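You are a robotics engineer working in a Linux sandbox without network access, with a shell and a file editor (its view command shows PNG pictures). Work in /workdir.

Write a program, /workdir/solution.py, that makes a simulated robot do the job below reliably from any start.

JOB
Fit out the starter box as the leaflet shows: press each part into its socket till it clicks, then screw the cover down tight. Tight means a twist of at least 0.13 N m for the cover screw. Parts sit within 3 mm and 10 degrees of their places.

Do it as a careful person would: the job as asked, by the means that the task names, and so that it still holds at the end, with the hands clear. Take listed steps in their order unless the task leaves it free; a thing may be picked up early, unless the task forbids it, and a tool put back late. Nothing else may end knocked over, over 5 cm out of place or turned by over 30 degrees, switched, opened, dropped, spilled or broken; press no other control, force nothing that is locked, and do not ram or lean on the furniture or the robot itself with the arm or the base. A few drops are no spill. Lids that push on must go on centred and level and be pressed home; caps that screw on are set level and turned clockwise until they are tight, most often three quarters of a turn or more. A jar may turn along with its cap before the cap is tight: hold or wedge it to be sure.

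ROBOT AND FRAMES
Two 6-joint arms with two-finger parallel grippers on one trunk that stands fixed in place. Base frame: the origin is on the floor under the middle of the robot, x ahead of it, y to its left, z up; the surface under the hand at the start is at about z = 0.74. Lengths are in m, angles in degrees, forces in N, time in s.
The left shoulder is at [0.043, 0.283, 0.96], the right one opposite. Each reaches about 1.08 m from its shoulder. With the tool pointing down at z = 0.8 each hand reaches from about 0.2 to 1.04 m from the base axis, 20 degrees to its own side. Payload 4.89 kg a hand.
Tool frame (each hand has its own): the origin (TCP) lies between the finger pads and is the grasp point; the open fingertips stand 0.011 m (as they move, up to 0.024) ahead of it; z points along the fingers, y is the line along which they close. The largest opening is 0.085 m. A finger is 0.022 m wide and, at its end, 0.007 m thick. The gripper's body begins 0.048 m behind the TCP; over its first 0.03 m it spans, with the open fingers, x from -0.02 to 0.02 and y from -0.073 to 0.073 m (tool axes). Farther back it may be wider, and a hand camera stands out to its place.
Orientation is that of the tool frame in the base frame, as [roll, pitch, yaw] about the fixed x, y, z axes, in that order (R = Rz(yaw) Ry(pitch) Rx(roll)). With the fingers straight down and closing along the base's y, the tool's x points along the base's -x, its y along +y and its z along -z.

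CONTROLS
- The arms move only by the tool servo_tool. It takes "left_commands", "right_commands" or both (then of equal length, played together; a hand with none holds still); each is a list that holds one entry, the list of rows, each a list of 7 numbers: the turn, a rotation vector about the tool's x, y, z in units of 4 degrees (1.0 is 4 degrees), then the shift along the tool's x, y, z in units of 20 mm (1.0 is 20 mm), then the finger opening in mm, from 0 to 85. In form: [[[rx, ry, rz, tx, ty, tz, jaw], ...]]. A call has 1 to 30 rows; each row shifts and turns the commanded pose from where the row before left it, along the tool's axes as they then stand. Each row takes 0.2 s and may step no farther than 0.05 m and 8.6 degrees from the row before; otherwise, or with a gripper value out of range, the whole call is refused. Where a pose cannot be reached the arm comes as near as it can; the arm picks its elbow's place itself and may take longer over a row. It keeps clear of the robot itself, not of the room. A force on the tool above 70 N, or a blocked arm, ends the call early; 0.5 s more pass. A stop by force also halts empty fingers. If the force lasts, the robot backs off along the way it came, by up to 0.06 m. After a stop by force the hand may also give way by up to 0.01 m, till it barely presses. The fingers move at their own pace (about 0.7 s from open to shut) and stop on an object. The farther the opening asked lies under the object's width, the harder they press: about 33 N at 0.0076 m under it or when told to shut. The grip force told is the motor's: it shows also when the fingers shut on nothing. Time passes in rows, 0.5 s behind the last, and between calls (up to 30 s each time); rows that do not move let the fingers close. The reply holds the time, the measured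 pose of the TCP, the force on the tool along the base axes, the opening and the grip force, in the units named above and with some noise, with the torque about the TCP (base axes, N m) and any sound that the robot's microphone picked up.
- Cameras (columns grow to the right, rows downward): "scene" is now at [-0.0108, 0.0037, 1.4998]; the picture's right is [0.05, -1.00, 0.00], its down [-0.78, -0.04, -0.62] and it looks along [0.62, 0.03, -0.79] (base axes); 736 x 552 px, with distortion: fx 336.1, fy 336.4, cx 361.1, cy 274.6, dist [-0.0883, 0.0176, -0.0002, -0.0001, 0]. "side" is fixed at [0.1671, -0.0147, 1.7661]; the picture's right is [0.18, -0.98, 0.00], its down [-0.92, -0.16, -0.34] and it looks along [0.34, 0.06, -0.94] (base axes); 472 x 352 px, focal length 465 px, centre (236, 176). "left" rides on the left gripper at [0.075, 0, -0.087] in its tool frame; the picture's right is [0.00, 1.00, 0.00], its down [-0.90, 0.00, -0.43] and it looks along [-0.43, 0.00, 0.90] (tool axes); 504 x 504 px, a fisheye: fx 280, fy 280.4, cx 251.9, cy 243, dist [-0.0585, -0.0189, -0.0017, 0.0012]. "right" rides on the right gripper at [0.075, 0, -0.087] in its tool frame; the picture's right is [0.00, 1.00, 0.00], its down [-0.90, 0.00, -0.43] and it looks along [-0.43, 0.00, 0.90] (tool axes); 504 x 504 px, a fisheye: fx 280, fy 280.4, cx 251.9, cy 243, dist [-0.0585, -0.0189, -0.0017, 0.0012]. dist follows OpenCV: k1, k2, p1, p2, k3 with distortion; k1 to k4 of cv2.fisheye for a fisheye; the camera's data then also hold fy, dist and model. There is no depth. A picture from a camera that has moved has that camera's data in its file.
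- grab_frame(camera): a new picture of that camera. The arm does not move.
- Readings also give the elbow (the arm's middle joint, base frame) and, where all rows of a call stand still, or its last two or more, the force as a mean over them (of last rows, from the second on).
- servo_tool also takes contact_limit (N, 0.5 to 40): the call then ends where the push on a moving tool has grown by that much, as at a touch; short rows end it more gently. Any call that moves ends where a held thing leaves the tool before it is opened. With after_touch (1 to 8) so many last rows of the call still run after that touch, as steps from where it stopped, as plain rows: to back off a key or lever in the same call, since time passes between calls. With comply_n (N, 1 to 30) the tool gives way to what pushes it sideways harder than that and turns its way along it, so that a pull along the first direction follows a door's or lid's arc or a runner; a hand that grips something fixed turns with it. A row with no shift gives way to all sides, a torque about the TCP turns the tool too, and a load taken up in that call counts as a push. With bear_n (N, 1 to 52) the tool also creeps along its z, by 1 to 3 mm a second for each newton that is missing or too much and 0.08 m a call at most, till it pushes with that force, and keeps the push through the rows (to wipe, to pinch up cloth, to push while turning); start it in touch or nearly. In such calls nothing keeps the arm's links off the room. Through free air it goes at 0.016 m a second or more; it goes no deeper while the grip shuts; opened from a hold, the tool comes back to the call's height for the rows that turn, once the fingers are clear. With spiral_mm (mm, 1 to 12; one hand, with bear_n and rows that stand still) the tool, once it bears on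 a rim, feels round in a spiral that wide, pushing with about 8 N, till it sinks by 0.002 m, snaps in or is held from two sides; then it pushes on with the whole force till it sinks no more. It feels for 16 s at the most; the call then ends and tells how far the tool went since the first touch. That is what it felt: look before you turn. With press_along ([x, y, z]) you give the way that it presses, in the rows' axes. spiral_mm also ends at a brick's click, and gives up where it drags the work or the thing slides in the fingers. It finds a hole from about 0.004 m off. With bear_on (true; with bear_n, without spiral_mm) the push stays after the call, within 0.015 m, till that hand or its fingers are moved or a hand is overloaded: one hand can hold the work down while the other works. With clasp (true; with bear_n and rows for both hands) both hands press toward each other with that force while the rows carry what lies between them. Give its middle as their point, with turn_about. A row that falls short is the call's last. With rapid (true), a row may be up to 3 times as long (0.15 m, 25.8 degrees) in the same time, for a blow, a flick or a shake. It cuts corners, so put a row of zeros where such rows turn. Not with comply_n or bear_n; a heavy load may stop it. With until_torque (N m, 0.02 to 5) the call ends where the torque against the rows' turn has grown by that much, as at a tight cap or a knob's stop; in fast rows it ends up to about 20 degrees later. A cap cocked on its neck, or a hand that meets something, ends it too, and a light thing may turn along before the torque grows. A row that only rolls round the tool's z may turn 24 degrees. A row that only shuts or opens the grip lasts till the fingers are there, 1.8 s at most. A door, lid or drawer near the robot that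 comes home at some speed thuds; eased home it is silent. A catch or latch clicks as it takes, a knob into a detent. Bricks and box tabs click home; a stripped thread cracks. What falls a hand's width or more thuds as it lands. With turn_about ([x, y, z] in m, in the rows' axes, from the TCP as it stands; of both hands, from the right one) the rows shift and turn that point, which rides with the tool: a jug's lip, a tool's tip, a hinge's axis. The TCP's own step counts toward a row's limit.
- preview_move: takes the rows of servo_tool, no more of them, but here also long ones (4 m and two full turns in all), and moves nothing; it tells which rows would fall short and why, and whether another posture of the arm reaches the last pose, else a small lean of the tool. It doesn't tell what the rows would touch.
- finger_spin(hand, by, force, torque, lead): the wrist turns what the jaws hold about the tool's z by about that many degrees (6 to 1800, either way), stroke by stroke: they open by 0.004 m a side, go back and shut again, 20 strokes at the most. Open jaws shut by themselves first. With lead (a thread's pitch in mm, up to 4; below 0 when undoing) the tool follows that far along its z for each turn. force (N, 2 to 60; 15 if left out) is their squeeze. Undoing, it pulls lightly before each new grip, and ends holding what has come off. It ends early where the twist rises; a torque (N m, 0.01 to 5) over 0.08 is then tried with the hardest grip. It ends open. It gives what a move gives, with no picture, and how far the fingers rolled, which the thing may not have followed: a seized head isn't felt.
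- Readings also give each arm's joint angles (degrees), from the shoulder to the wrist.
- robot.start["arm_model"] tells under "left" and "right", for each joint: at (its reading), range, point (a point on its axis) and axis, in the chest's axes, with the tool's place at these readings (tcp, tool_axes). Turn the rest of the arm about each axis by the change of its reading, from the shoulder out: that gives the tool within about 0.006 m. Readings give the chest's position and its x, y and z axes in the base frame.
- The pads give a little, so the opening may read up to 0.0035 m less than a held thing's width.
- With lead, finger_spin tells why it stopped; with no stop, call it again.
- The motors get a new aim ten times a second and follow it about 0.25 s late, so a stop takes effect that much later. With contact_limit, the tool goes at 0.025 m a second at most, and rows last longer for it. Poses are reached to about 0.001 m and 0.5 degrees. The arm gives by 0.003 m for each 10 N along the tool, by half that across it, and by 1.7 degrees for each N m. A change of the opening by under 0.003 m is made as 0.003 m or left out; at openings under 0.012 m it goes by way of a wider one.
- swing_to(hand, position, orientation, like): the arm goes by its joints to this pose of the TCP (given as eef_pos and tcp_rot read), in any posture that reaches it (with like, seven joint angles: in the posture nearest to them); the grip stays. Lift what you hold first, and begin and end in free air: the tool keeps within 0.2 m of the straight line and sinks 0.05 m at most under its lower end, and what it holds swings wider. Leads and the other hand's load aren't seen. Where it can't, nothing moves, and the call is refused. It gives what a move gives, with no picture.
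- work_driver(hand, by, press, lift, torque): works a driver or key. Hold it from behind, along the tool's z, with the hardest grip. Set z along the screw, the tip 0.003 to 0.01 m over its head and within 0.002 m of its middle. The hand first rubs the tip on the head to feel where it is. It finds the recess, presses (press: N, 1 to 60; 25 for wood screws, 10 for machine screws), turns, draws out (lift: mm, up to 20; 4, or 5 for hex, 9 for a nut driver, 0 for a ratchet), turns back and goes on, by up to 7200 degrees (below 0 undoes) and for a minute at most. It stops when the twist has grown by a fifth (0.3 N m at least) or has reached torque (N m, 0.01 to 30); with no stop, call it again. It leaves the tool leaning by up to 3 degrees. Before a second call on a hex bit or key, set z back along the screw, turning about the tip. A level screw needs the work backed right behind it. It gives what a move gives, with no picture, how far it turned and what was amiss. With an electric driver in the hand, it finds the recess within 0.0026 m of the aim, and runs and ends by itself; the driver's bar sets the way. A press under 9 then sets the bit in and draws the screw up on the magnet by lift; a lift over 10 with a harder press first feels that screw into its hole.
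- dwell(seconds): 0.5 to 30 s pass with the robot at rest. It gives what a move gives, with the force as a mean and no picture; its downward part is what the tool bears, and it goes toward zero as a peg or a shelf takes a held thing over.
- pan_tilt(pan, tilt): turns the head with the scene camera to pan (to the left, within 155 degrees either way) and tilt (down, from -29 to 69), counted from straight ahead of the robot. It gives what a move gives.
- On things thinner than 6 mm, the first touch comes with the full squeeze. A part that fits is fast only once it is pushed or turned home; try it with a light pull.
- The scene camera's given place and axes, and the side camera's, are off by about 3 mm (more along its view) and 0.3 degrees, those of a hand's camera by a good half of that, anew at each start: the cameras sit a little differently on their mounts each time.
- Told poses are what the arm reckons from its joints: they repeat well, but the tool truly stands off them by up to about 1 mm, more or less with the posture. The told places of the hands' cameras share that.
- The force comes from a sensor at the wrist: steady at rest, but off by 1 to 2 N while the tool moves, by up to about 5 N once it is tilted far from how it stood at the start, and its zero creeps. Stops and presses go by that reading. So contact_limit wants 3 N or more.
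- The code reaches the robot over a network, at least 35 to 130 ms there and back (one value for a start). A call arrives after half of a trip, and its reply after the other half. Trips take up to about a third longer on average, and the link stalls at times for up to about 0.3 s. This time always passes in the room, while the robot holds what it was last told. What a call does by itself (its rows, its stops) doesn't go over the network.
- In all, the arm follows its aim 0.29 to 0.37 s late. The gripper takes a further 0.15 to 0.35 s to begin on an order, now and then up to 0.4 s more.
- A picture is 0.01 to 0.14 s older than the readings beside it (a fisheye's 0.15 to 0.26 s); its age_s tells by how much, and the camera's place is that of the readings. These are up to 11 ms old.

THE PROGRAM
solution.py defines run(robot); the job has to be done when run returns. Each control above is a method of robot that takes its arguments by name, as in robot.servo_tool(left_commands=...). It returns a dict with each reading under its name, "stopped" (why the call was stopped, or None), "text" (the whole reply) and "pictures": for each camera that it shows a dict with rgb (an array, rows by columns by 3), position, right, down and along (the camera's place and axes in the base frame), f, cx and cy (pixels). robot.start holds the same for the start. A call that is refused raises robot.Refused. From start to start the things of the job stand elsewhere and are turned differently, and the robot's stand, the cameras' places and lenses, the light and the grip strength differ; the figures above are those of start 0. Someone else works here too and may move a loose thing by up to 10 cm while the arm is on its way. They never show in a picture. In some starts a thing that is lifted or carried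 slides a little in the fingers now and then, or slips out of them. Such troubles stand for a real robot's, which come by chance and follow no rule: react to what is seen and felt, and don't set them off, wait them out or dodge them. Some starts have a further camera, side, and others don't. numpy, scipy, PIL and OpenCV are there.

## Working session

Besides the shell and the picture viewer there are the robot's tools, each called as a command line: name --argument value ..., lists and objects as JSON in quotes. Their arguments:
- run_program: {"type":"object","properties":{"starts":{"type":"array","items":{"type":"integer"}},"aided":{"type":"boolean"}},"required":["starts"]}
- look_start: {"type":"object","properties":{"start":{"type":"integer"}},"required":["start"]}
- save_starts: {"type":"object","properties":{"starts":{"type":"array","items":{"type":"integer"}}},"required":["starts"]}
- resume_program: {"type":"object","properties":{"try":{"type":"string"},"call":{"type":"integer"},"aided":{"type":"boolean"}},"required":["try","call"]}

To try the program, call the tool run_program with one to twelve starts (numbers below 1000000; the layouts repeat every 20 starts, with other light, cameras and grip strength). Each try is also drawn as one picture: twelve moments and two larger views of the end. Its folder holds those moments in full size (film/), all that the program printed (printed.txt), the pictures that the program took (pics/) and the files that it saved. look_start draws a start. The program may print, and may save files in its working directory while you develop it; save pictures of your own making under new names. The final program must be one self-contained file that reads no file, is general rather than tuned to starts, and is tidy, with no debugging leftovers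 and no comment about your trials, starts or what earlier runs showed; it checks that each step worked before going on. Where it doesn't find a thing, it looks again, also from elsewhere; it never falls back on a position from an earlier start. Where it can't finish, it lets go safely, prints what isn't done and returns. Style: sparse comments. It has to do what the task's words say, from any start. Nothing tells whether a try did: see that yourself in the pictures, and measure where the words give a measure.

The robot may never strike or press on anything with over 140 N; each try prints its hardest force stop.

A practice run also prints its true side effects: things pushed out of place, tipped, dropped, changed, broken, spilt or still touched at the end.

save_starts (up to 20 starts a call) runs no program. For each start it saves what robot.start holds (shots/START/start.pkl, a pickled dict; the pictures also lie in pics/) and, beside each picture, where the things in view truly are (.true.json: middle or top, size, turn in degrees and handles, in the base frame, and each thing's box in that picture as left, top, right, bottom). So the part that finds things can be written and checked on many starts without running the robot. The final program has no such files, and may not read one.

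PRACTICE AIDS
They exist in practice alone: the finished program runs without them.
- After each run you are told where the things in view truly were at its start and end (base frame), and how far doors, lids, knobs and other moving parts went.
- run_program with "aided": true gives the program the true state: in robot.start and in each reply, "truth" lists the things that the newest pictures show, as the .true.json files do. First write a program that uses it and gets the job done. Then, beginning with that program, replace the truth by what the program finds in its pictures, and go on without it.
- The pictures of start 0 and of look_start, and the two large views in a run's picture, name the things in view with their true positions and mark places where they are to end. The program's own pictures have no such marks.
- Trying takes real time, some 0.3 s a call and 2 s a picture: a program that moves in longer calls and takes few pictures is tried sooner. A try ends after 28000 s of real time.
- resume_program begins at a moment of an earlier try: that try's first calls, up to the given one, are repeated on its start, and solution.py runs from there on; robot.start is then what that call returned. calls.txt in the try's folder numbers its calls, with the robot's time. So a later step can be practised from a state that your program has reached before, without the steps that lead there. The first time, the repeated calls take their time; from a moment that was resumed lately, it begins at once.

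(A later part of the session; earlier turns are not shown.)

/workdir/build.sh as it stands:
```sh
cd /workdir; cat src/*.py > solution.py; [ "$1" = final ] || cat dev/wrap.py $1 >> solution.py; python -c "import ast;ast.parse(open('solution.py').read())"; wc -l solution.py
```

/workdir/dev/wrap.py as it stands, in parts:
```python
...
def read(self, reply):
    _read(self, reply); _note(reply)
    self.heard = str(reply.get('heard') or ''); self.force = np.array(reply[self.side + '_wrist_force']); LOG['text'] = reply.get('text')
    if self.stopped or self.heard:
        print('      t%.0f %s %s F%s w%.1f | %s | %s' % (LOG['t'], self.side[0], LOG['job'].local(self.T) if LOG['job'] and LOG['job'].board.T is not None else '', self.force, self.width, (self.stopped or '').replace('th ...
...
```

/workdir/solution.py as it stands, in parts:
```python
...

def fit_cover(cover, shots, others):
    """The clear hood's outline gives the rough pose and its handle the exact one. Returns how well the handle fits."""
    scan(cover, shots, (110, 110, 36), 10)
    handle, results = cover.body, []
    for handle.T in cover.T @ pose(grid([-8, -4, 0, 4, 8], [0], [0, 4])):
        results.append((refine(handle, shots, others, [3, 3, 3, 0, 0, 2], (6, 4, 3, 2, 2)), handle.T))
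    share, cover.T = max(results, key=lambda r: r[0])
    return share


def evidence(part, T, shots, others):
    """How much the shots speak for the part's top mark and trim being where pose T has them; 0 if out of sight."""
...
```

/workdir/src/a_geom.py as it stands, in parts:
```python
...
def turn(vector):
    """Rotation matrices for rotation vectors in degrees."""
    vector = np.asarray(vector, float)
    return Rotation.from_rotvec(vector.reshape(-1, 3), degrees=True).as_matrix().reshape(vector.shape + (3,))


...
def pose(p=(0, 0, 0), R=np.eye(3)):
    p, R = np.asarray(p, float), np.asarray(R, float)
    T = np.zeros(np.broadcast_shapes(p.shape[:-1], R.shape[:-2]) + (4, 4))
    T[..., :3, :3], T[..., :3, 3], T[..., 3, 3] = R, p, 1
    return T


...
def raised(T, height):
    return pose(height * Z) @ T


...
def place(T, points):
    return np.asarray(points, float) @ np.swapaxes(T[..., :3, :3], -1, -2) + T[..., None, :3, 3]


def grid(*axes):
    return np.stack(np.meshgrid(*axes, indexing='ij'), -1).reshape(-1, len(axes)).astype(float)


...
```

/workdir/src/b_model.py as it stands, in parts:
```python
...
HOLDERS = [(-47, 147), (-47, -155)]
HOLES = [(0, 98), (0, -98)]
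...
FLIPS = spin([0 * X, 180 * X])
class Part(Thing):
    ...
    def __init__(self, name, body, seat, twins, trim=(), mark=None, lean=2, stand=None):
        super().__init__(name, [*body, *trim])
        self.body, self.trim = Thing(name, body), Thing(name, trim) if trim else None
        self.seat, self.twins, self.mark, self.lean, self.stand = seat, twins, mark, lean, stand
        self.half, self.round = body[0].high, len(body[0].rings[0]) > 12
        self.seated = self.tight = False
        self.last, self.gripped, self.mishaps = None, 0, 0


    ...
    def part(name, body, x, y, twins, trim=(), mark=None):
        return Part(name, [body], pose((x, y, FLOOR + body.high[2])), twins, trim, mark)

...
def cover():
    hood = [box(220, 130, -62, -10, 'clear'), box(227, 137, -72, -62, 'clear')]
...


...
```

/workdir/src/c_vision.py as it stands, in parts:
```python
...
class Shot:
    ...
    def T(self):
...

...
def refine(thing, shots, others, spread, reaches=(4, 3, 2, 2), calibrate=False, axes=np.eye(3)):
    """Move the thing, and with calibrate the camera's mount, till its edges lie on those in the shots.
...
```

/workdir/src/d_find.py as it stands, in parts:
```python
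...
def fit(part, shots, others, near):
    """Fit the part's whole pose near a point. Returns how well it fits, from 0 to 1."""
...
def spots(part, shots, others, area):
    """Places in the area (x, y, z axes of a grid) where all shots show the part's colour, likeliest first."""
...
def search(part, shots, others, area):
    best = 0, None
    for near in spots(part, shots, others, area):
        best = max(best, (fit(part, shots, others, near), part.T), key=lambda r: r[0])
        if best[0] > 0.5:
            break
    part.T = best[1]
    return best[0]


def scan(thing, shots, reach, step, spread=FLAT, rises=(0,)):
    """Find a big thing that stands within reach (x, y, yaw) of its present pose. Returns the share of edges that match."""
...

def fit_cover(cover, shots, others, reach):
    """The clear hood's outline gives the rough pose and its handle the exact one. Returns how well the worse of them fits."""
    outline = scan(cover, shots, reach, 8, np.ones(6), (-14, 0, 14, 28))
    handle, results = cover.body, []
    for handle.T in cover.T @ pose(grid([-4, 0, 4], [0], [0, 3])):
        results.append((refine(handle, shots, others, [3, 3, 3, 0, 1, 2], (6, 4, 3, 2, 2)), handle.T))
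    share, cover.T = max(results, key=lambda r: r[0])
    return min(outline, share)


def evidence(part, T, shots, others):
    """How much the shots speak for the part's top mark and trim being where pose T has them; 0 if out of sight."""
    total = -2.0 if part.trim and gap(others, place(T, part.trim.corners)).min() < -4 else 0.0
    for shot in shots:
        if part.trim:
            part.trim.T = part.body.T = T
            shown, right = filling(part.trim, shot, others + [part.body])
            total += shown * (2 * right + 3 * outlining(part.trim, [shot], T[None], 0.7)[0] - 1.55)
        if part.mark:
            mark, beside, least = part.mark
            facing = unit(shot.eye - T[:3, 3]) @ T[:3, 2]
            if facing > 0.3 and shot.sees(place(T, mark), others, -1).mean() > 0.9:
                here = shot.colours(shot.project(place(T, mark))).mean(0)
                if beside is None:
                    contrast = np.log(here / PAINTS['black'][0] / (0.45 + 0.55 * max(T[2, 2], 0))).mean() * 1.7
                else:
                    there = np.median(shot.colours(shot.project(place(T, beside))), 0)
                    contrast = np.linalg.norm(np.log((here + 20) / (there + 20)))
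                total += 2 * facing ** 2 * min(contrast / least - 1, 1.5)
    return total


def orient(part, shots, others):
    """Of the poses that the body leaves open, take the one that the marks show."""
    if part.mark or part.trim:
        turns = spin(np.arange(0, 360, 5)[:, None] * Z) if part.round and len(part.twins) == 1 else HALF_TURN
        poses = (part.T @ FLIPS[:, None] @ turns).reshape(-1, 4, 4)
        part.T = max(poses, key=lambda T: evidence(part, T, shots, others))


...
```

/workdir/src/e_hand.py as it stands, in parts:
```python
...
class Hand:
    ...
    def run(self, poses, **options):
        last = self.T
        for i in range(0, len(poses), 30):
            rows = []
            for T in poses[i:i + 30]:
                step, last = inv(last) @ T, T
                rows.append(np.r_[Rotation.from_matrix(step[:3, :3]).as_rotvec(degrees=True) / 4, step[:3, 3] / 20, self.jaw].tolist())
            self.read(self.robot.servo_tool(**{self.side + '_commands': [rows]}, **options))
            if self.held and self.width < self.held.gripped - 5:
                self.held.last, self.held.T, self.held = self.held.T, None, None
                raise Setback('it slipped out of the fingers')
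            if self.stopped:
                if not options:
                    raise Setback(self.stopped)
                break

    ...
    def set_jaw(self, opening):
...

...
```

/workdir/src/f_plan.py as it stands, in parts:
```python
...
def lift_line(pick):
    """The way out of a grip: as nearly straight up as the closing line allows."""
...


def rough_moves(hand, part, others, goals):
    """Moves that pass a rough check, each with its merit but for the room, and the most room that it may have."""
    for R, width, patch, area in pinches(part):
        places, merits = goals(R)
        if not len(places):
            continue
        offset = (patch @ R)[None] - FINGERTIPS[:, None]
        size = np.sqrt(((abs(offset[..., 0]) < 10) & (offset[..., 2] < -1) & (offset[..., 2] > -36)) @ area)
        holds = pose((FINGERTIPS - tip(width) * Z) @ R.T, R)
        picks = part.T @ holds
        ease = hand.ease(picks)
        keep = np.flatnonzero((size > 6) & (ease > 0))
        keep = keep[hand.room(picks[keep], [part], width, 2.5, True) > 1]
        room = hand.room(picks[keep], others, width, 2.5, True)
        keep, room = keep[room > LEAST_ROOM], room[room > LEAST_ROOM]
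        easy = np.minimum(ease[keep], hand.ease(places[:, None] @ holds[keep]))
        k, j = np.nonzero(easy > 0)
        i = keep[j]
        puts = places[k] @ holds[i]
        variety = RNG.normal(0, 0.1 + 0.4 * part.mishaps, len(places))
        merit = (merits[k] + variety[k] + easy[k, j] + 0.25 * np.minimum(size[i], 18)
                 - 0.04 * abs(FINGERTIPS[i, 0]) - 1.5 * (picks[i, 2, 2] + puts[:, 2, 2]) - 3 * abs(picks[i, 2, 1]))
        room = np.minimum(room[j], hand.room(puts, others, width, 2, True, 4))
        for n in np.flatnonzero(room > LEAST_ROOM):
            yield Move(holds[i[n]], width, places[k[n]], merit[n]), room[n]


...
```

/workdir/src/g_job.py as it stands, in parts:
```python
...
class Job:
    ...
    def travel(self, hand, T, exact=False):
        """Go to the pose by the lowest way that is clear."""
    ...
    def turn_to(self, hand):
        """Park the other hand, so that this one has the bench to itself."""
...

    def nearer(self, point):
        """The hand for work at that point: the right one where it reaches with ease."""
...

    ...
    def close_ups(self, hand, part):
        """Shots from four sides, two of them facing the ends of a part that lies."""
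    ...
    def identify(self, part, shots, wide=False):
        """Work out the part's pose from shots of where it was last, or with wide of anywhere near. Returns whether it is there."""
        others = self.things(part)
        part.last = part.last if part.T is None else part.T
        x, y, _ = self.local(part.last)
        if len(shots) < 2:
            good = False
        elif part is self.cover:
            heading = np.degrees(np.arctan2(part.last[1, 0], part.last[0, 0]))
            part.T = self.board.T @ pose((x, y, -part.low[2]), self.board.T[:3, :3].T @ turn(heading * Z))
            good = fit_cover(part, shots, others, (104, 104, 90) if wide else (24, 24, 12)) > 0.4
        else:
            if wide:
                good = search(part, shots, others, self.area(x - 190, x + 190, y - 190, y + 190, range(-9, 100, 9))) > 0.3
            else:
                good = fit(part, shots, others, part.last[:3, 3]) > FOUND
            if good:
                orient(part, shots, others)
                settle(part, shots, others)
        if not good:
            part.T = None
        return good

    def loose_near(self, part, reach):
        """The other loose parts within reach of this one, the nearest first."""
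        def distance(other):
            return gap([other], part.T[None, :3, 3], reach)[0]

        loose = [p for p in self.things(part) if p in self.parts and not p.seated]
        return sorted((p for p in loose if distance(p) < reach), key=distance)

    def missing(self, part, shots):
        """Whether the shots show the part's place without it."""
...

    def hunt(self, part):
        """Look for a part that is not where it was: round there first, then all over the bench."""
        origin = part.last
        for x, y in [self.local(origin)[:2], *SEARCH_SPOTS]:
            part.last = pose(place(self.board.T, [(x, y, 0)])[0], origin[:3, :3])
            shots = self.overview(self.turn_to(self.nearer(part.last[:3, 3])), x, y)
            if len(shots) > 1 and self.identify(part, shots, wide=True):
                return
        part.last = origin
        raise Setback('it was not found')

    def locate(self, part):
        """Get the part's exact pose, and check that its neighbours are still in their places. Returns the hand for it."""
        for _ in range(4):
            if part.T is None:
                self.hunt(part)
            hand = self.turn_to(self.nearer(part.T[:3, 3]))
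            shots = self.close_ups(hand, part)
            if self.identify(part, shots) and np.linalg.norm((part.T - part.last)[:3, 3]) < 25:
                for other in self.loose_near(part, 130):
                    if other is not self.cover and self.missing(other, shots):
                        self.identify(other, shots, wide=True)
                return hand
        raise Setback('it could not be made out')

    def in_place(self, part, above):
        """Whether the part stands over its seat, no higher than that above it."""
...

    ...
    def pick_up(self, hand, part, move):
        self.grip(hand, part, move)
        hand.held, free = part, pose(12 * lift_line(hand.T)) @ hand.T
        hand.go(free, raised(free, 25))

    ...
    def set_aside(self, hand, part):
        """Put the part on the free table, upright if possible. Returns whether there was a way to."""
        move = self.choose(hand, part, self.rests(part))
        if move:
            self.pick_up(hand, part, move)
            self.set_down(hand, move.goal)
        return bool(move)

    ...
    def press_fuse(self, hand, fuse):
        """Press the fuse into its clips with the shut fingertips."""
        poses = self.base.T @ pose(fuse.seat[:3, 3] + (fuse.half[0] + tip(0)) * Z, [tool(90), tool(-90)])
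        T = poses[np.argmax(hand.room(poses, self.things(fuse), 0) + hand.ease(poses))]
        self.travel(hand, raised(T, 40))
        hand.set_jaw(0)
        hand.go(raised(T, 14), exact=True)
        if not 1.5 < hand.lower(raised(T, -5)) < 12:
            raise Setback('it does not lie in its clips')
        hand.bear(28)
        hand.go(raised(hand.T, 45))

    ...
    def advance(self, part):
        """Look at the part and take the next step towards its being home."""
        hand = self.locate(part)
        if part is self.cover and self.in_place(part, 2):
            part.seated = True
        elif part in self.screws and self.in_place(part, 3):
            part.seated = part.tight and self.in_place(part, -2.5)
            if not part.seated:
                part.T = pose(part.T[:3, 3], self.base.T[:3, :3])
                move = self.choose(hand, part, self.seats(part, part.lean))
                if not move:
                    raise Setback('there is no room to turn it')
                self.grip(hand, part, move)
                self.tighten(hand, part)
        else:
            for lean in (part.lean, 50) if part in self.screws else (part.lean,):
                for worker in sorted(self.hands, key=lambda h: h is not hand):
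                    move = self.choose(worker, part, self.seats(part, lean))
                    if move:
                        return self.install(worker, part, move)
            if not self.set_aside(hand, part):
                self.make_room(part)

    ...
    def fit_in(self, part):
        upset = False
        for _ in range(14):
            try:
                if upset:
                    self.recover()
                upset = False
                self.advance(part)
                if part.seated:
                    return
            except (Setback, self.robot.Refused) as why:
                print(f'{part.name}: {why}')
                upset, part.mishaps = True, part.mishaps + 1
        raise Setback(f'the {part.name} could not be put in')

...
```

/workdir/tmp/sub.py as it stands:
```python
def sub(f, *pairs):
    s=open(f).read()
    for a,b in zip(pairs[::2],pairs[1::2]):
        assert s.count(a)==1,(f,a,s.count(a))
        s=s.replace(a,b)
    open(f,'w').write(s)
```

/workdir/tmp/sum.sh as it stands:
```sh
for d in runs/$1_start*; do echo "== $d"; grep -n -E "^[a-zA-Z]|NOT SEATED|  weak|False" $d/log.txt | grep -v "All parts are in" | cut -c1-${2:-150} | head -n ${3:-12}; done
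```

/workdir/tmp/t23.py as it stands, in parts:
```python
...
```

```bash
cd /workdir && cat > tmp/e1.py <<'E'
exec(open('tmp/sub.py').read())
s=open('src/d_find.py').read()
a=s.index('def fit_cover'); b=s.index('def evidence')
open('src/d_find.py','w').write(s[:a]+'''def fit_cover(cover, shots, others):
    """Fit the cover by its handle, near its present pose. Returns how well the worse of handle and hood fits."""
    handle, results = cover.body, []
    for handle.T in cover.T @ pose(grid([-5, 0, 5], [-4, 0, 4], [-4, 0, 5, 10])):
        share = refine(handle, shots, others, [3, 3, 3, 1, 1, 2], (5, 4, 3, 2, 2))
        results.append((share, handle.T))
    share, cover.T = max(results, key=lambda r: r[0])
    return min(share, refine(cover, shots, others, [0.1, 0.1, 0.1, 2, 1, 0.5], (4, 3, 2)))


'''+s[b:])
sub('src/g_job.py',"""            heading = np.degrees(np.arctan2(part.last[1, 0], part.last[0, 0]))
            part.T = self.board.T @ pose((x, y, -part.low[2]), self.board.T[:3, :3].T @ turn(heading * Z))
            good = fit_cover(part, shots, others, (104, 104, 90) if wide else (24, 24, 12)) > 0.4
""","""            if wide:
                part.T = self.board.T @ pose((x, y, -part.low[2]))
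                scan(part, shots, (104, 104, 90), 8, np.ones(6), (-14, 0, 14, 28))
            good = fit_cover(part, shots, others) > 0.38
""")
E
python tmp/e1.py;  (OMP_NUM_THREADS=1 python tmp/t23.py 0 cover > tmp/o1 2>&1 & OMP_NUM_THREADS=1 python tmp/t23.py 1 cover > tmp/o2 2>&1; wait); cat tmp/o1 tmp/o2 | sed 's/  */ /g;s/array//' | cut -c1-200
```

```text
013_start0 8 cover wide True [0.56 0.51] (([-0.4, -0.2, -1.1]), 'tilt 0/0', 'yaw 5.6/5.0') 20s | was True q0.00
013_start0 165 cover True [0.54] (([-0.2, 0.1, -1.1]), 'tilt 0/0', 'yaw 5.6/5.0') 2s | was True q0.76
013_start0 170 cover True [0.56] (([-0.1, -0.1, -1.1]), 'tilt 0/0', 'yaw 5.5/5.0') 2s | was True q0.76
013_start0 175 cover True [0.53] (([-0.3, -0.1, -1. ]), 'tilt 0/0', 'yaw 5.6/5.0') 2s | was True q0.76
013_start0 180 cover True [0.54] (([-0.2, -0. , -1. ]), 'tilt 0/0', 'yaw 5.6/5.0') 2s | was True q0.76
013_start0 185 cover True [0.54] (([-0.2, -0.1, -1.1]), 'tilt 0/0', 'yaw 5.6/5.0') 2s | was True q0.76
013_start0 190 cover True [0.55] (([-0.3, 0. , -1. ]), 'tilt 0/0', 'yaw 5.6/5.0') 2s | was True q0.76
013_start0 195 cover True [0.52] (([-0.2, -0.1, -1. ]), 'tilt 0/0', 'yaw 5.6/5.0') 2s | was True q0.76
013_start0 200 cover True [0.55] (([-0.1, 0. , -1.1]), 'tilt 0/0', 'yaw 5.6/5.0') 2s | was True q0.76
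013_start0 205 cover True [0.54] (([-0.3, 0.1, -1.1]), 'tilt 0/0', 'yaw 5.5/5.0') 2s | was True q0.76
013_start2 8 cover wide True [0.5 0.49] (([ 0.1, 0.7, -0.9]), 'tilt 1/0', 'yaw 179.9/0.0') 19s | was True q0.00
013_start2 153 cover True [0.5] (([ 0.2, 0.6, -0.9]), 'tilt 0/0', 'yaw 180.0/0.0') 2s | was True q0.69
014_start4 8 cover wide True [0.53 0.51] (([-0.2, 0.2, -1.2]), 'tilt 1/0', 'yaw 179.9/0.0') 19s | was True q0.59
014_start4 141 cover True [0.46] (([ 0. , 0.1, -0.9]), 'tilt 0/0', 'yaw 180.0/0.0') 2s | was True q0.67
014_start4 146 cover True [0.54] (([-0. , 0. , -0.6]), 'tilt 0/0', 'yaw 89.6/-90.0') 2s | was False q0.33
014_start4 150 cover wide True [0.58 0.53] (([-0.2, -0.1, -0.8]), 'tilt 0/0', 'yaw 89.6/-90.0') 20s | was True q0.64
014_start4 154 cover True [0.52] (([ 0.1, 0. , -0.7]), 'tilt 0/0', 'yaw 89.7/-90.0') 2s | was True q0.72
014_start6 8 cover wide True [0.51 0.48] (([-0.5, -0.3, -1.5]), 'tilt 0/0', 'yaw 0.2/0.0') 19s | was True q0.58
014_start6 141 cover True [0.46] (([-0.3, -0.3, -1.3]), 'tilt 0/0', 'yaw 0.1/0.0') 2s | was True q0.65
014_start6 146 cover True [0.53] (([ 0.6, -0.5, -0.4]), 'tilt 0/0', 'yaw 90.2/-90.0') 2s | was True q0.69
014_start8 8 cover wide True [0.55 0.56] (([-0.5, 0.4, -1.5]), 'tilt 0/0', 'yaw 0.1/0.0') 19s | was True q0.60
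014_start8 136 cover True [0.52] (([-0.6, 0.1, -1. ]), 'tilt 0/0', 'yaw 0.1/0.0') 2s | was True q0.65
014_start8 141 cover True [0.51] (([-0.7, 0.3, -0.2]), 'tilt 0/0', 'yaw 90.7/90.0') 2s | was False q0.25
014_start8 145 cover wide True [0.53 0.52] (([-0.4, 0.4, -0.6]), 'tilt 0/0', 'yaw 90.7/90.0') 20s | was False q0.27
014_start8 149 cover wide True [0.36 0.44] (([ 0.5, 0.4, -0.2]), 'tilt 2/0', 'yaw 90.6/90.0') 20s | was False q0.33
014_start8 153 cover wide False [0.11 0.07] 19s | was False q0.27
014_start8 156 cover wide False [0.21 0.24] 14s | was False q0.39
014_start8 158 cover wide False [0.06 0.01] 9s | was False q0.00
014_start8 162 cover wide False [0.13 0.12] 19s | was True q0.58
014_start8 165 cover wide False [0.2 0.18] 14s | was False q0.00
014_start8 169 cover wide False [0.22 0.25] 20s | was False q0.35
014_start8 173 cover wide False [0.1 0.1] 18s | was False q0.23
014_start8 176 cover wide False [0.22 0.24] 14s | was True q0.63
014_start8 180 cover True [0.51] (([-0.6, 0.4, -0.3]), 'tilt 0/0', 'yaw 90.7/90.0') 2s | was False q0.40
014_start8 184 cover wide True [0.51 0.48] (([-0.3, 0.5, -0.5]), 'tilt 0/0', 'yaw 90.8/90.0') 20s | was False q0.31
014_start8 188 cover wide False [0.24 0.2 ] 19s | was True q0.46
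014_start8 192 cover True [0.51] (([-0.6, 0.2, -0.2]), 'tilt 0/0', 'yaw 90.6/90.0') 2s | was True q0.71
013_start1 8 cover wide True [0.52 0.5 ] (([-0.1, 1.1, -2. ]), 'tilt 0/0', 'yaw 0.1/0.0') 20s | was True q0.00
013_start1 155 cover True [0.53] (([-0.2, 0.8, -1.8]), 'tilt 0/0', 'yaw 0.2/0.0') 2s | was True q0.71
013_start3 8 cover wide True [0.52 0.51] (([-0.3, 0.4, -1.7]), 'tilt 0/0', 'yaw 179.8/0.0') 18s | was True q0.00
013_start3 153 cover True [0.54] (([-0.4, 0.6, -1.5]), 'tilt 0/0', 'yaw 179.8/0.0') 2s | was True q0.77
014_start5 8 cover wide True [0.49 0.5 ] (([-0.2, 0.7, -1.8]), 'tilt 0/0', 'yaw 0.0/0.0') 20s | was True q0.58
014_start5 128 cover True [0.55] (([-0. , 0.6, -1.6]), 'tilt 0/0', 'yaw 0.1/0.0') 2s | was True q0.65
014_start5 133 cover True [0.55] (([-0.6, 0.1, -0.1]), 'tilt 0/0', 'yaw 90.0/90.0') 2s | was True q0.70
014_start7 8 cover wide True [0.48 0.5 ] (([ 0. , 0.5, -0.9]), 'tilt 0/0', 'yaw 0.3/0.0') 20s | was True q0.59
014_start7 189 cover True [0.47] (([ 0.5, 0.5, -0.9]), 'tilt 0/0', 'yaw 0.3/0.0') 2s | was True q0.66
014_start7 194 cover True [0.53] (([-0.2, 0.6, -0.7]), 'tilt 0/0', 'yaw 90.0/90.0') 2s | was True q0.69
014_start9 8 cover wide True [0.5 0.49] (([ 0.5, 0.8, -1.2]), 'tilt 1/0', 'yaw 179.9/0.0') 19s | was True q0.58
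014_start9 147 cover True [0.44] (([ 0.4, 0.9, -1. ]), 'tilt 0/0', 'yaw 179.9/0.0') 2s | was True q0.69
014_start9 152 cover True [0.52] (([-0.7, -0.8, -1. ]), 'tilt 0/0', 'yaw 89.8/-90.0') 2s | was True q0.68
```

```bash
cd /workdir && python - <<'E'
exec(open('tmp/sub.py').read())
sub('src/g_job.py',"fit_cover(part, shots, others) > 0.38","fit_cover(part, shots, others) > 0.33")
sub('src/d_find.py',"[0.1, 0.1, 0.1, 2, 1, 0.5]","[0.1, 0.1, 0.1, 2, 2, 0.5]")
E
(OMP_NUM_THREADS=1 python tmp/t23.py 0 screw > tmp/o1 2>&1 & OMP_NUM_THREADS=1 python tmp/t23.py 1 screw > tmp/o2 2>&1; wait); cat tmp/o1 tmp/o2 | sed 's/  */ /g;s/array//;s/, .yaw.*) / /' | cut -c1-200; grep -n "screw" runs/014_start7/log.txt | cut -c1-170 | head -20
```

```text
013_start0 210 screw True [0.51] (([ 0.3, 0.4, -0.3]), 'tilt 0/0' 1s | was True q0.52
013_start0 216 screw True [0.55] (([-0.7, 0.7, 0.5]), 'tilt 0/0' 1s | was True q0.56
013_start2 158 screw True [0.55] (([0.5, 0.3, 0. ]), 'tilt 0/0' 1s | was True q0.56
/workdir/tmp/t23.py:18: RuntimeWarning: invalid value encountered in arccos
 print(run,n,part.name,'wide' if wide else ' ',g,np.round(Q,2),(err(part,t).round(1),'tilt %.0f/%s'%(np.degrees(np.arccos(min(1,part.T[2,2]))),t.get('tilt')) q\S+',l).group(0),flush=True)
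013_start2 164 screw True [0.59] (([ 1. , 0.4, 14.6]), 'tilt nan/0' 1s | was True q0.59
013_start2 169 screw wide False [0. 0. 0. 0. 0.21 0.17 0.09] 1s | was False q0.08
013_start2 173 screw wide False [0. 0.27 0.16 0.13 0.16 0.12 0.11 0. 0.13 0.16 0.08 0.09 0.07 0.18 0.14 0.1 ] 7s | was True q0.66
013_start2 177 screw wide True [0. 0.36 0.16 0.32 0.23 0.13 0.11 0.11 0.16 0.21 0.08 0.13 0.1 ] (([-12.1, 106.4, 83.9]), 'tilt 90/0' 6s | was True q0.67
013_start2 181 screw wide True [0. 0.37 0.23 0.32 0.15 0.12 0.12 0.1 0.09 0.12] (([-12.5, 106.5, 83.6]), 'tilt 90/0' 5s | was True q0.64
013_start2 185 screw wide True [0. 0.36 0.25 0.14 0.33 0.12 0.14 0.09 0.18 0.09] (([-12.7, 106.4, 83.4]), 'tilt 90/0' 5s | was True q0.67
013_start2 189 screw wide True [0. 0.37 0.14 0.31 0.37 0.13 0.12 0.11 0.07 0.16 0.09] (([-12.4, 108. , 83.2]), 'tilt 90/0' 5s | was True q0.62
013_start2 193 screw wide True [0. 0.35 0.25 0.12 0.31 0.09 0.13 0.13 0.17 0.08 0.22 0.13 0.09] (([-12.3, 106.3, 83.7]), 'tilt 90/0' 6s | was True q0.68
014_start4 158 screw True [0.5] (([ 0.1, 0.1, -0. ]), 'tilt 0/0' 1s | was True q0.53
014_start4 164 screw True [0.5] (([-0.1, -0.5, 14.4]), 'tilt 180/0' 1s | was True q0.46
014_start4 169 screw True [0.53] (([-0.2, -0.4, 14.9]), 'tilt 180/0' 1s | was True q0.51
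014_start4 173 screw True [0.51] (([-0.3, -0.1, 0.2]), 'tilt 0/0' 1s | was True q0.52
014_start4 179 screw True [0.51] (([-0.1, -0.1, 14.8]), 'tilt 180/0' 1s | was True q0.45
014_start4 184 screw True [0.51] (([-0.2, 0.2, 15.3]), 'tilt 180/0' 1s | was True q0.48
014_start6 150 screw True [0.53] (([-0.2, -0.2, -0.4]), 'tilt 0/0' 1s | was True q0.54
014_start6 156 screw True [0.49] (([-0.8, -0.2, 13.9]), 'tilt 180/0' 1s | was True q0.50
014_start6 161 screw True [0.51] (([-0.9, -0.1, -0.3]), 'tilt 0/0' 1s | was True q0.53
014_start6 165 screw True [0.53] (([ 0.4, -0.8, 0.5]), 'tilt 0/0' 1s | was True q0.53
014_start6 171 screw True [0.49] (([ 0.5, -0.9, -0. ]), 'tilt 0/0' 1s | was True q0.44
014_start6 176 screw True [0.52] (([ 0.7, -1.2, 0.2]), 'tilt 0/0' 1s | was True q0.50
014_start8 196 screw True [0.55] (([-0.4, 0.7, -0.4]), 'tilt 0/0' 1s | was True q0.56
014_start8 202 screw True [0.5] (([-0.9, 0.5, 14.3]), 'tilt 180/0' 1s | was True q0.48
014_start8 207 screw True [0.51] (([-0. , 0.3, 14.6]), 'tilt nan/0' 1s | was True q0.51
014_start8 211 screw True [0.56] (([-0.4, -0. , 0.5]), 'tilt 0/0' 1s | was True q0.57
014_start8 217 screw True [0.52] (([ 0.1, -0.5, -0.1]), 'tilt 0/0' 1s | was True q0.50
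014_start8 222 screw True [0.49] (([ 0. , -0.4, 0.6]), 'tilt 0/0' 1s | was True q0.49
013_start1 160 screw True [0.52] (([ 0.1, 0.9, -0.9]), 'tilt 0/0' 1s | was True q0.52
013_start1 166 screw True [0.5] (([0.2, 0.4, 0.4]), 'tilt 0/0' 1s | was True q0.50
013_start3 158 screw True [0.56] (([-0.2, 0.2, -0.9]), 'tilt 0/0' 1s | was True q0.58
/workdir/tmp/t23.py:18: RuntimeWarning: invalid value encountered in arccos
 print(run,n,part.name,'wide' if wide else ' ',g,np.round(Q,2),(err(part,t).round(1),'tilt %.0f/%s'%(np.degrees(np.arccos(min(1,part.T[2,2]))),t.get('tilt')) q\S+',l).group(0),flush=True)
013_start3 164 screw True [0.56] (([-0.3, 0.3, 14. ]), 'tilt nan/0' 1s | was True q0.58
013_start3 170 screw True [0.56] (([ 0. , -0.1, 13.8]), 'tilt 180/2' 1s | was True q0.26
013_start3 175 screw wide False [0. 0. 0.11 0.18 0.09 0.24 0. 0.17 0.15 0.12 0.08 0.09] 3s | was False q0.06
013_start3 179 screw wide False [0.27 0. 0. 0.26 0.12 0. 0.11 0.15 0.19 0.16 0.2 0.13 0.09 0.12 0.21 0.13] 6s | was True q0.71
013_start3 183 screw wide True [0. 0.24 0.1 0.26 0.32 0. 0.16 0.09 0.08 0.21 0.11 0.16 0.21 0.16 0.13 0.08] (([-12.2, 103.8, 77.8]), 'tilt 90/0' 7s | was True q0.70
013_start3 187 screw wide True [0. 0.3 0.13 0.18 0. 0.27 0.19 0.34 0.08 0.27 0.12 0.1 0.16 0.23 0.13 0.14] (([-12.1, 104.9, 73.2]), 'tilt 90/0' 7s | was True q0.76
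013_start3 191 screw wide False [0. 0.29 0.22 0.24 0.15 0.23 0.19 0. 0.14 0.18 0.15 0.14 0.13 0.09 0.22 0.16] 7s | was True q0.73
013_start3 195 screw wide True [0. 0.15 0. 0.09 0.27 0.27 0.09 0.22 0.14 0.18 0.14 0.1 0.16 0.3 0. 0.11] (([ 3.5, 84.7, 89. ]), 'tilt 90/0' 7s | was True q0.73
014_start5 137 screw True [0.55] (([-0.1, 0.4, -0.7]), 'tilt 0/0' 1s | was True q0.57
014_start5 143 screw True [0.53] (([-0.4, -0.2, -1. ]), 'tilt 0/0' 1s | was True q0.53
014_start5 148 screw True [0.49] (([-0.5, -0.3, -0.7]), 'tilt 0/0' 1s | was True q0.50
014_start5 152 screw True [0.54] (([-0.5, -0.2, 0.6]), 'tilt 0/0' 1s | was True q0.54
014_start5 158 screw True [0.5] (([-0.7, -0.1, 0.1]), 'tilt 0/0' 1s | was True q0.47
014_start5 163 screw True [0.54] (([-0.9, -0.2, 0.5]), 'tilt 0/0' 1s | was True q0.53
014_start7 198 screw True [0.5] (([0.7, 0.4, 0.1]), 'tilt 0/0' 1s | was True q0.53
014_start7 203 screw True [0.58] (([-0.5, 0. , 0.3]), 'tilt 90/90' 1s | was True q0.59
014_start7 209 screw True [0.47] (([ 0.8, -0.4, 15.3]), 'tilt 180/0' 1s | was True q0.28
014_start7 214 screw True [0.31] (([-2.4, 1.2, -8. ]), 'tilt 52/117' 1s | was True q0.47
014_start7 219 screw True [0.54] (([ 0.2, 0.6, -0.2]), 'tilt 90/90' 1s | was True q0.55
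014_start7 225 screw True [0.47] (([ 0.3, 0.2, -0.3]), 'tilt 0/2' 1s | was False q0.13
014_start7 229 screw wide False [0. 0. 0.15 0.06] 1s | was False q0.14
014_start7 233 screw wide True [0.3 0. 0.17 0.15 0.13 0.12 0.14 0.19 0.11 0.08 0.13 0. 0.12 0.07 0.15 0.09] (([-189.5, 94.2, 72.5]), 'tilt 58/0' 7s | was True q0.04
014_start7 237 screw wide True [0. 0.14 0.2 0.12 0.27 0.13 0.1 0.11 0.06 0.08 0.24 0.32] (([ 3.7, 150.4, 82.1]), 'tilt 90/0' 5s | was True q0.02
014_start9 156 screw True [0.54] (([ 0.2, -0.4, -0.2]), 'tilt 0/0' 1s | was True q0.55
014_start9 162 screw True [0.52] (([ 0.2, 0.1, -0.8]), 'tilt 0/0' 1s | was True q0.43
014_start9 167 screw True [0.51] (([ 0.2, 0. , -0.2]), 'tilt 0/0' 1s | was True q0.45
014_start9 171 screw True [0.53] (([-0.8, -0.1, 0.1]), 'tilt 0/0' 1s | was True q0.53
014_start9 177 screw True [0.52] (([-0.4, -0. , -0.8]), 'tilt 0/0' 1s | was True q0.49
014_start9 182 screw True [0.52] (([-0.3, -0.1, -0.3]), 'tilt 0/0' 1s | was True q0.52
175:  t2069 #198 identify screw n4 True q0.53 ev0.00 [-45.9 146.9  23. ] up[-0. -0. -1.] err[ 0.7  0.4 15.6] tilt 180/0 (1s)
179:  t2136 #203 identify screw n4 True q0.59 ev-0.16 [-176.5 -119.9   -5.5] up[0.1 1.  0. ] err[-0.4 -0.5  0.2] tilt 90/90 (1s)
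186:  t2208 #209 identify screw n4 True q0.28 ev0.46 [ 1.1 98.3 90. ] up[-0.1  0.9 -0.5] err[ 5.4 -5.5 11.4] tilt 118/0 (1s)
190:  t2271 #214 identify screw n4 True q0.47 ev0.35 [-46.1 146.3  24.9] up[-0.8  0.4 -0.5] err[ 0.4 -0.2  0.5] tilt 119/117 (1s)
194:  t2341 #219 identify screw n4 True q0.55 ev-0.26 [-175.4 -119.3   -6. ] up[-0.  1.  0.] err[ 0.3  0.2 -0.3] tilt 90/90 (1s)
202:  t2420 #225 identify screw n4 False q0.13 ev0.00 none (1s)
203:  t2444 #229 identify screw n4 False q0.14 ev0.00 none (4s)
204:  t2472 #233 identify screw n4 True q0.04 ev0.00 [ -46.9 -154.9   22.3] up[-0.  0.  1.] err[-0.1  0.6 -1. ] tilt 0/0 (6s)
205:  t2472 #233 identify screw n0 False q0.00 ev0.00 none (0s)
206:  t2500 #237 identify screw n4 True q0.02 ev0.00 [ -46.8 -155.    22.7] up[0. 0. 1.] err[ 0.   0.6 -0.6] tilt 0/0 (7s)
207:  t2500 #237 identify screw n0 False q0.00 ev0.00 none (0s)
208:  t2528 #241 identify screw n4 True q0.09 ev0.00 [ -46.7 -154.8   22.9] up[ 0. -0.  1.] err[ 0.1  0.7 -0.4] tilt 0/0 (7s)
209:  t2528 #241 identify screw n0 False q0.00 ev0.00 none (0s)
210:screw: it could not be made out
211:  t2557 #245 identify screw n4 True q0.17 ev0.00 [ -46.8 -154.8   22.8] up[-0.  0.  1.] err[-0.   0.7 -0.6] tilt 0/0 (6s)
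212:  t2557 #245 identify screw n0 False q0.00 ev0.00 none (0s)
213:  t2584 #249 identify screw n4 True q0.02 ev0.00 [ -46.7 -154.8   22.6] up[-0.  0.  1.] err[ 0.1  0.7 -0.7] tilt 0/0 (7s)
214:  t2584 #249 identify screw n0 False q0.00 ev0.00 none (0s)
215:  t2612 #253 identify screw n4 True q0.03 ev0.00 [ -46.7 -155.    22.6] up[-0.  0.  1.] err[ 0.1  0.5 -0.7] tilt 0/0 (7s)
216:  t2612 #253 identify screw n0 False q0.00 ev0.00 none (0s)
```

```bash
cd /workdir && grep -h "choose w14" runs/01[34]*/log.txt | cut -c1-140 | sed 's/.*choose//' | sort | uniq -c | sort -rn | head -50; bash tmp/sum.sh 014 150 8; bash tmp/sum.sh 013 150 8
```

```text
      3  w14 merit 11.5 tilt 0>0 up[0. 0. 1.] hold[0.  0.  1.5] room 6.0 4.5 (0s)
      3  w14 merit 11.4 tilt 0>0 up[0. 0. 1.] hold[0.  0.  1.5] room 6.0 4.5 (0s)
      2  w14 merit 11.3 tilt 0>0 up[0. 0. 1.] hold[0.  0.  1.5] room 6.0 4.5 (0s)
      1  w14 merit 9.3 tilt 0>3 up[0. 1. 0.] hold[0. 0. 0.] room 2.6 1.4 (0s)
      1  w14 merit 9.0 tilt 0>15 up[-0.3  1.   0. ] hold[-0.  -1.5 -0. ] room 5.9 3.3 (0s)
      1  w14 merit 8.8 tilt 0>11 up[-0.3  1.   0. ] hold[ 0.1 -1.5  0. ] room 2.5 2.5 (0s)
      1  w14 merit 8.7 tilt 0>4 up[ 0.  1. -0.] hold[ 0.1 -1.5  0. ] room 3.0 2.6 (0s)
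      1  w14 merit 8.7 tilt 0>4 up[ 0.  1. -0.] hold[ 0.1 -1.5  0. ] room 2.7 2.6 (0s)
      1  w14 merit 8.5 tilt 0>17 up[ 0.3  1.  -0. ] hold[ 0.1 -3.   0. ] room 2.5 2.7 (0s)
      1  w14 merit 8.5 tilt 0>11 up[-0.3  1.   0. ] hold[ 0.1 -1.5  0. ] room 2.4 2.7 (0s)
      1  w14 merit 8.4 tilt 0>6 up[0. 1. 0.] hold[-0.1 -1.5  0. ] room 2.2 3.1 (0s)
      1  w14 merit 8.4 tilt 0>2 up[ 0.  1. -0.] hold[0. 0. 0.] room 2.7 2.9 (0s)
      1  w14 merit 8.4 tilt 0>15 up[ 0.3  1.  -0. ] hold[ 0. -3.  0.] room 2.6 2.3 (0s)
      1  w14 merit 8.3 tilt 0>15 up[ 0.3  1.  -0. ] hold[ 0. -3.  0.] room 2.8 2.2 (0s)
      1  w14 merit 8.2 tilt 8>14 up[-0.3  1.   0. ] hold[0. 0. 0.] room 2.9 2.6 (0s)
      1  w14 merit 8.2 tilt 0>11 up[ 0.3  1.  -0. ] hold[-0.1 -1.5  0. ] room 2.1 2.5 (0s)
      1  w14 merit 8.1 tilt 0>16 up[ 0.3  1.  -0. ] hold[ 0.1 -3.   0. ] room 2.0 2.6 (0s)
      1  w14 merit 8.1 tilt 0>1 up[0. 1. 0.] hold[0. 0. 0.] room 2.7 2.5 (0s)
      1  w14 merit 8.0 tilt 0>7 up[0.3 1.  0. ] hold[-0.4 -3.   0. ] room 1.4 1.3 (0s)
      1  w14 merit 8.0 tilt 0>2 up[1. 0. 0.] hold[0. 0. 0.] room 1.8 2.9 (0s)
      1  w14 merit 7.9 tilt 0>15 up[-0.3  1.   0. ] hold[-0. -3.  0.] room 1.8 2.3 (0s)
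      1  w14 merit 7.8 tilt 8>15 up[-0.5  0.9 -0. ] hold[ 3.  -3.3  0.6] room 1.5 1.6 (0s)
      1  w14 merit 7.8 tilt 0>3 up[ 0.  1. -0.] hold[ 0.1 -1.5  0. ] room 3.2 2.3 (0s)
      1  w14 merit 7.8 tilt 0>12 up[-0.3  1.   0. ] hold[ 0.2 -4.5  0. ] room 1.8 1.6 (0s)
      1  w14 merit 7.7 tilt 7>17 up[ 0.3  1.  -0. ] hold[-0.  -3.  -0.4] room 1.7 1.6 (0s)
      1  w14 merit 7.7 tilt 0>14 up[-0.3  1.   0. ] hold[ 0.1 -4.5  0. ] room 2.5 1.5 (0s)
      1  w14 merit 7.5 tilt 0>16 up[-0.3  1.   0. ] hold[-0. -3.  0.] room 1.6 1.4 (0s)
      1  w14 merit 7.1 tilt 0>14 up[ 0.3  1.  -0. ] hold[-0. -3. -3.] room 1.2 1.0 (0s)
      1  w14 merit 6.7 tilt 17>16 up[ 0.5  0.9 -0. ] hold[-0.8 -2.9 -0.4] room 1.5 1.5 (0s)
      1  w14 merit 18.5 tilt 38>53 up[0. 0. 1.] hold[-1.2  0.   0.9] room 4.4 4.2 (1s)
      1  w14 merit 18.4 tilt 37>53 up[0. 0. 1.] hold[-1.2  0.   0.9] room 4.5 4.2 (0s)
      1  w14 merit 18.1 tilt 45>45 up[0. 0. 1.] hold[-2.1  0.   2.1] room 4.8 5.1 (0s)
      1  w14 merit 12.7 tilt 0>0 up[1. 0. 0.] hold[-6.  0. -0.] room 4.0 4.0 (0s)
      1  w14 merit 12.7 tilt 0>0 up[-1.  0.  0.] hold[6. 0. 0.] room 4.4 4.0 (1s)
      1  w14 merit 12.4 tilt 0>0 up[0. 0. 1.] hold[3.  0.  1.5] room 4.3 4.5 (0s)
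      1  w14 merit 11.6 tilt 8>8 up[0. 1. 0.] hold[-0.1 -1.5  0.2] room 1.0 1.4 (0s)
      1  w14 merit 10.5 tilt 45>45 up[-1.  0.  0.] hold[-2.1  0.  -2.1] room 6.0 4.3 (0s)
== runs/014_start4
80:  t880 #86 identify capacitor n4 False q0.04 ev0.00 none (1s)
134:  t1544 #146 identify cover n4 False q0.33 ev0.00 none (4s)
== runs/014_start5
== runs/014_start6
27:green jumper: it slipped out of the fingers
57:red jumper: it slipped out of the fingers
== runs/014_start7
19:fuse: it slipped out of the fingers
24:fuse: the grip missed
27:fuse: the grip missed
30:fuse: the grip missed
62:yellow jumper: it slipped out of the fingers
118:capacitor: it has been moved
147:surge module: it slipped out of the fingers
202:  t2420 #225 identify screw n4 False q0.13 ev0.00 none (1s)
== runs/014_start8
85:  t1024 #91 install NOT SEATED (0s)
138:  t1616 #141 identify cover n4 False q0.25 ev0.00 none (4s)
139:  t1634 #145 identify cover n4 False q0.27 ev0.00 none (3s)
140:  t1659 #149 identify cover n4 False q0.33 ev0.00 none (4s)
141:  t1684 #153 identify cover n4 False q0.27 ev0.00 none (4s)
142:  t1706 #156 identify cover n3 False q0.39 ev0.00 none (3s)
143:  t1718 #158 identify cover n2 False q0.00 ev0.00 none (2s)
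145:  t1743 #162 identify cover n0 False q0.58 ev0.00 none (0s)
== runs/014_start9
== runs/013_start0
18:fuse: it slipped out of the fingers
100:  t1185 #111 install NOT SEATED (0s)
108:  t1243 #117 install NOT SEATED (0s)
159:cover: it has been moved
162:cover: it has been moved
165:cover: it has been moved
168:cover: it has been moved
171:cover: it has been moved
== runs/013_start1
13:  t223 #26 install NOT SEATED (0s)
33:  t413 #42 identify green jumper n4 False q0.00 ev0.00 none (1s)
105:capacitor: it has been moved
116:relay: the arm fell short
== runs/013_start2
154:  t1922 #160 install NOT SEATED (0s)
159:screw: it slipped out of the fingers
160:  t1995 #169 identify screw n4 False q0.08 ev0.00 none (5s)
162:  t2024 #173 identify screw n0 False q0.00 ev0.00 none (0s)
164:  t2046 #177 identify screw n0 False q0.00 ev0.00 none (0s)
166:  t2068 #181 identify screw n0 False q0.00 ev0.00 none (0s)
168:  t2090 #185 identify screw n0 False q0.00 ev0.00 none (0s)
169:screw: it could not be made out
== runs/013_start3
9:fuse: it slipped out of the fingers
77:  t853 #89 identify air switch n4 False q0.03 ev0.00 none (1s)
86:  t971 #99 install NOT SEATED (0s)
94:  t1033 #105 install NOT SEATED (0s)
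157:  t1885 #160 install NOT SEATED (0s)
166:  t1969 #166 install NOT SEATED (0s)
171:screw: it slipped out of the fingers
172:  t2035 #175 identify screw n4 False q0.06 ev0.00 none (5s)
```

```bash
cd /workdir && cat > tmp/e1.py <<'E'
exec(open('tmp/sub.py').read())
sub('src/f_plan.py',"(offset[..., 2] < -1)","(offset[..., 2] < -2.5)")
sub('src/e_hand.py',"self.width < self.held.gripped - 5","self.width < 0.65 * self.held.gripped")
sub('src/b_model.py',"""        self.seated = self.tight = False
        self.last, self.gripped, self.mishaps = None, 0, 0
""","""        self.seated = self.pressed = self.tight = False
        self.last, self.gripped, self.mishaps, self.decoys = None, 0, 0, []
""")
sub('src/d_find.py',"""    for near in spots(part, shots, others, area):
        best = max(best, (fit(part, shots, others, near), part.T), key=lambda r: r[0])
        if best[0] > 0.5:
""","""    for near in spots(part, shots, others, area):
        quality = fit(part, shots, others, near)
        if quality > best[0] and all(np.linalg.norm(part.T[:3, 3] - decoy) > 15 for decoy in part.decoys):
            best = quality, part.T
        if best[0] > 0.5:
""")
sub('src/g_job.py',"""                orient(part, shots, others)
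                settle""","""                orient(part, shots, others)
                if part in self.screws and part.T[2, 2] < -0.8 and self.over_hole(part):
                    part.T = part.T @ FLIPS[1]
                settle""",
'''    def loose_near(''','''    def over_hole(self, screw):
        """Whether the screw's knob is over a holder or a post, where its shaft can't be seen."""
        holes = np.vstack([place(self.board.T, [(*at, 0) for at in HOLDERS]), place(self.base.T, [(*at, 0) for at in HOLES])])
        return np.linalg.norm((holes - screw.T[:3, 3])[:, :2], axis=1).min() < 5

    def loose_near(''',
"""        part.last = origin
        raise""","""        part.last, part.decoys = origin, []
        raise""",
"""        for _ in range(4):
            if part.T is None:
                self.hunt(part)
            hand = self.turn_to(self.nearer(part.T[:3, 3]))
            shots = self.close_ups(hand, part)
            if self.identify(part, shots) and np.linalg.norm((part.T - part.last)[:3, 3]) < 25:
                for other in self.loose_near(part, 130):
                    if other is not self.cover and self.missing(other, shots):
                        self.identify(other, shots, wide=True)
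                return hand
""","""        origin = part.last if part.T is None else part.T
        for _ in range(5):
            hunted = part.T is None
            if hunted:
                self.hunt(part, origin)
            hand = self.turn_to(self.nearer(part.T[:3, 3]))
            shots = self.close_ups(hand, part)
            if not self.identify(part, shots):
                part.decoys += [part.last[:3, 3]] * hunted
            elif np.linalg.norm((part.T - part.last)[:3, 3]) < 25:
                for other in self.loose_near(part, 130):
                    if other is not self.cover and self.missing(other, shots):
                        self.identify(other, shots, wide=True)
                return hand
        part.last = origin
""",
'''    def hunt(self, part):
        """Look for a part that is not where it was: round there first, then all over the bench."""
        origin = part.last
''','''    def hunt(self, part, origin):
        """Look for a part that is not where it was: round there first, then all over the bench."""
''',
"""        hand.held, free = part, pose(12 * lift_line(hand.T)) @ hand.T
""","""        hand.held, part.pressed = part, False
        free = pose(12 * lift_line(hand.T)) @ hand.T
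""",
"""        self.travel(hand, raised(T, 40))
        hand.set_jaw(0)
""","""        fuse.pressed = True
        self.travel(hand, raised(T, 40))
        hand.set_jaw(0)
""",
"""        self.pick_up(hand, part, move)
        hand.clicked = False
        high""","""        self.pick_up(hand, part, move)
        high""",
"""        if part is self.cover and self.in_place(part, 2):
            part.seated = True
""","""        if self.in_place(part, 2) and (part is self.cover or part not in self.screws and any(h.clicked for h in self.hands)):
            part.seated = True
        elif part in self.fuses and self.in_place(part, 6) and not part.pressed:
            self.press_fuse(hand, part)
""",
"""        upset = False
        for _ in range(14):
""","""        upset = self.left.clicked = self.right.clicked = False
        for _ in range(14):
""")
E
python tmp/e1.py; grep -n "clicked" src/*.py
```

```text
src/e_hand.py:56:        self.camera, self.jaw, self.held, self.hold, self.clicked = Camera(), WIDE, None, None, False
src/e_hand.py:65:            self.clicked = heard.rfind('snap') > heard.rfind('pop')
src/g_job.py:381:            if not hand.clicked:
src/g_job.py:397:        if part in self.fuses and not hand.clicked:
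src/g_job.py:399:        if hand.clicked and part in self.fuses + self.plugs:
src/g_job.py:416:        if self.in_place(part, 2) and (part is self.cover or part not in self.screws and any(h.clicked for h in self.hands)):
src/g_job.py:448:        upset = self.left.clicked = self.right.clicked = False
```

```bash
cd /workdir && python - <<'E'
exec(open('tmp/sub.py').read())
sub('src/g_job.py',"""        hand.held, part.pressed = part, False
""","""        hand.held = part
        part.pressed = self.left.clicked = self.right.clicked = False
""")
E
bash build.sh; (OMP_NUM_THREADS=1 python tmp/t23.py 0 screw > tmp/o1 2>&1 & OMP_NUM_THREADS=1 python tmp/t23.py 1 screw > tmp/o2 2>&1; wait); cat tmp/o1 tmp/o2 | sed 's/  */ /g;s/array//;s/, .yaw.*) / /' | grep -v wide | grep -v "tilt 0/0" | cut -c1-200
```

```text
1552 solution.py
013_start3 170 screw True [0.56] (([ 0. , -0.1, -1.2]), 'tilt 0/2' 1s | was True q0.26
014_start7 203 screw True [0.58] (([-0.5, 0. , 0.3]), 'tilt 90/90' 1s | was True q0.59
014_start7 214 screw True [0.31] (([-2.4, 1.2, -8. ]), 'tilt 52/117' 1s | was True q0.47
014_start7 219 screw True [0.54] (([ 0.2, 0.6, -0.2]), 'tilt 90/90' 1s | was True q0.55
014_start7 225 screw True [0.47] (([ 0.3, 0.2, -0.3]), 'tilt 0/2' 1s | was False q0.13
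```

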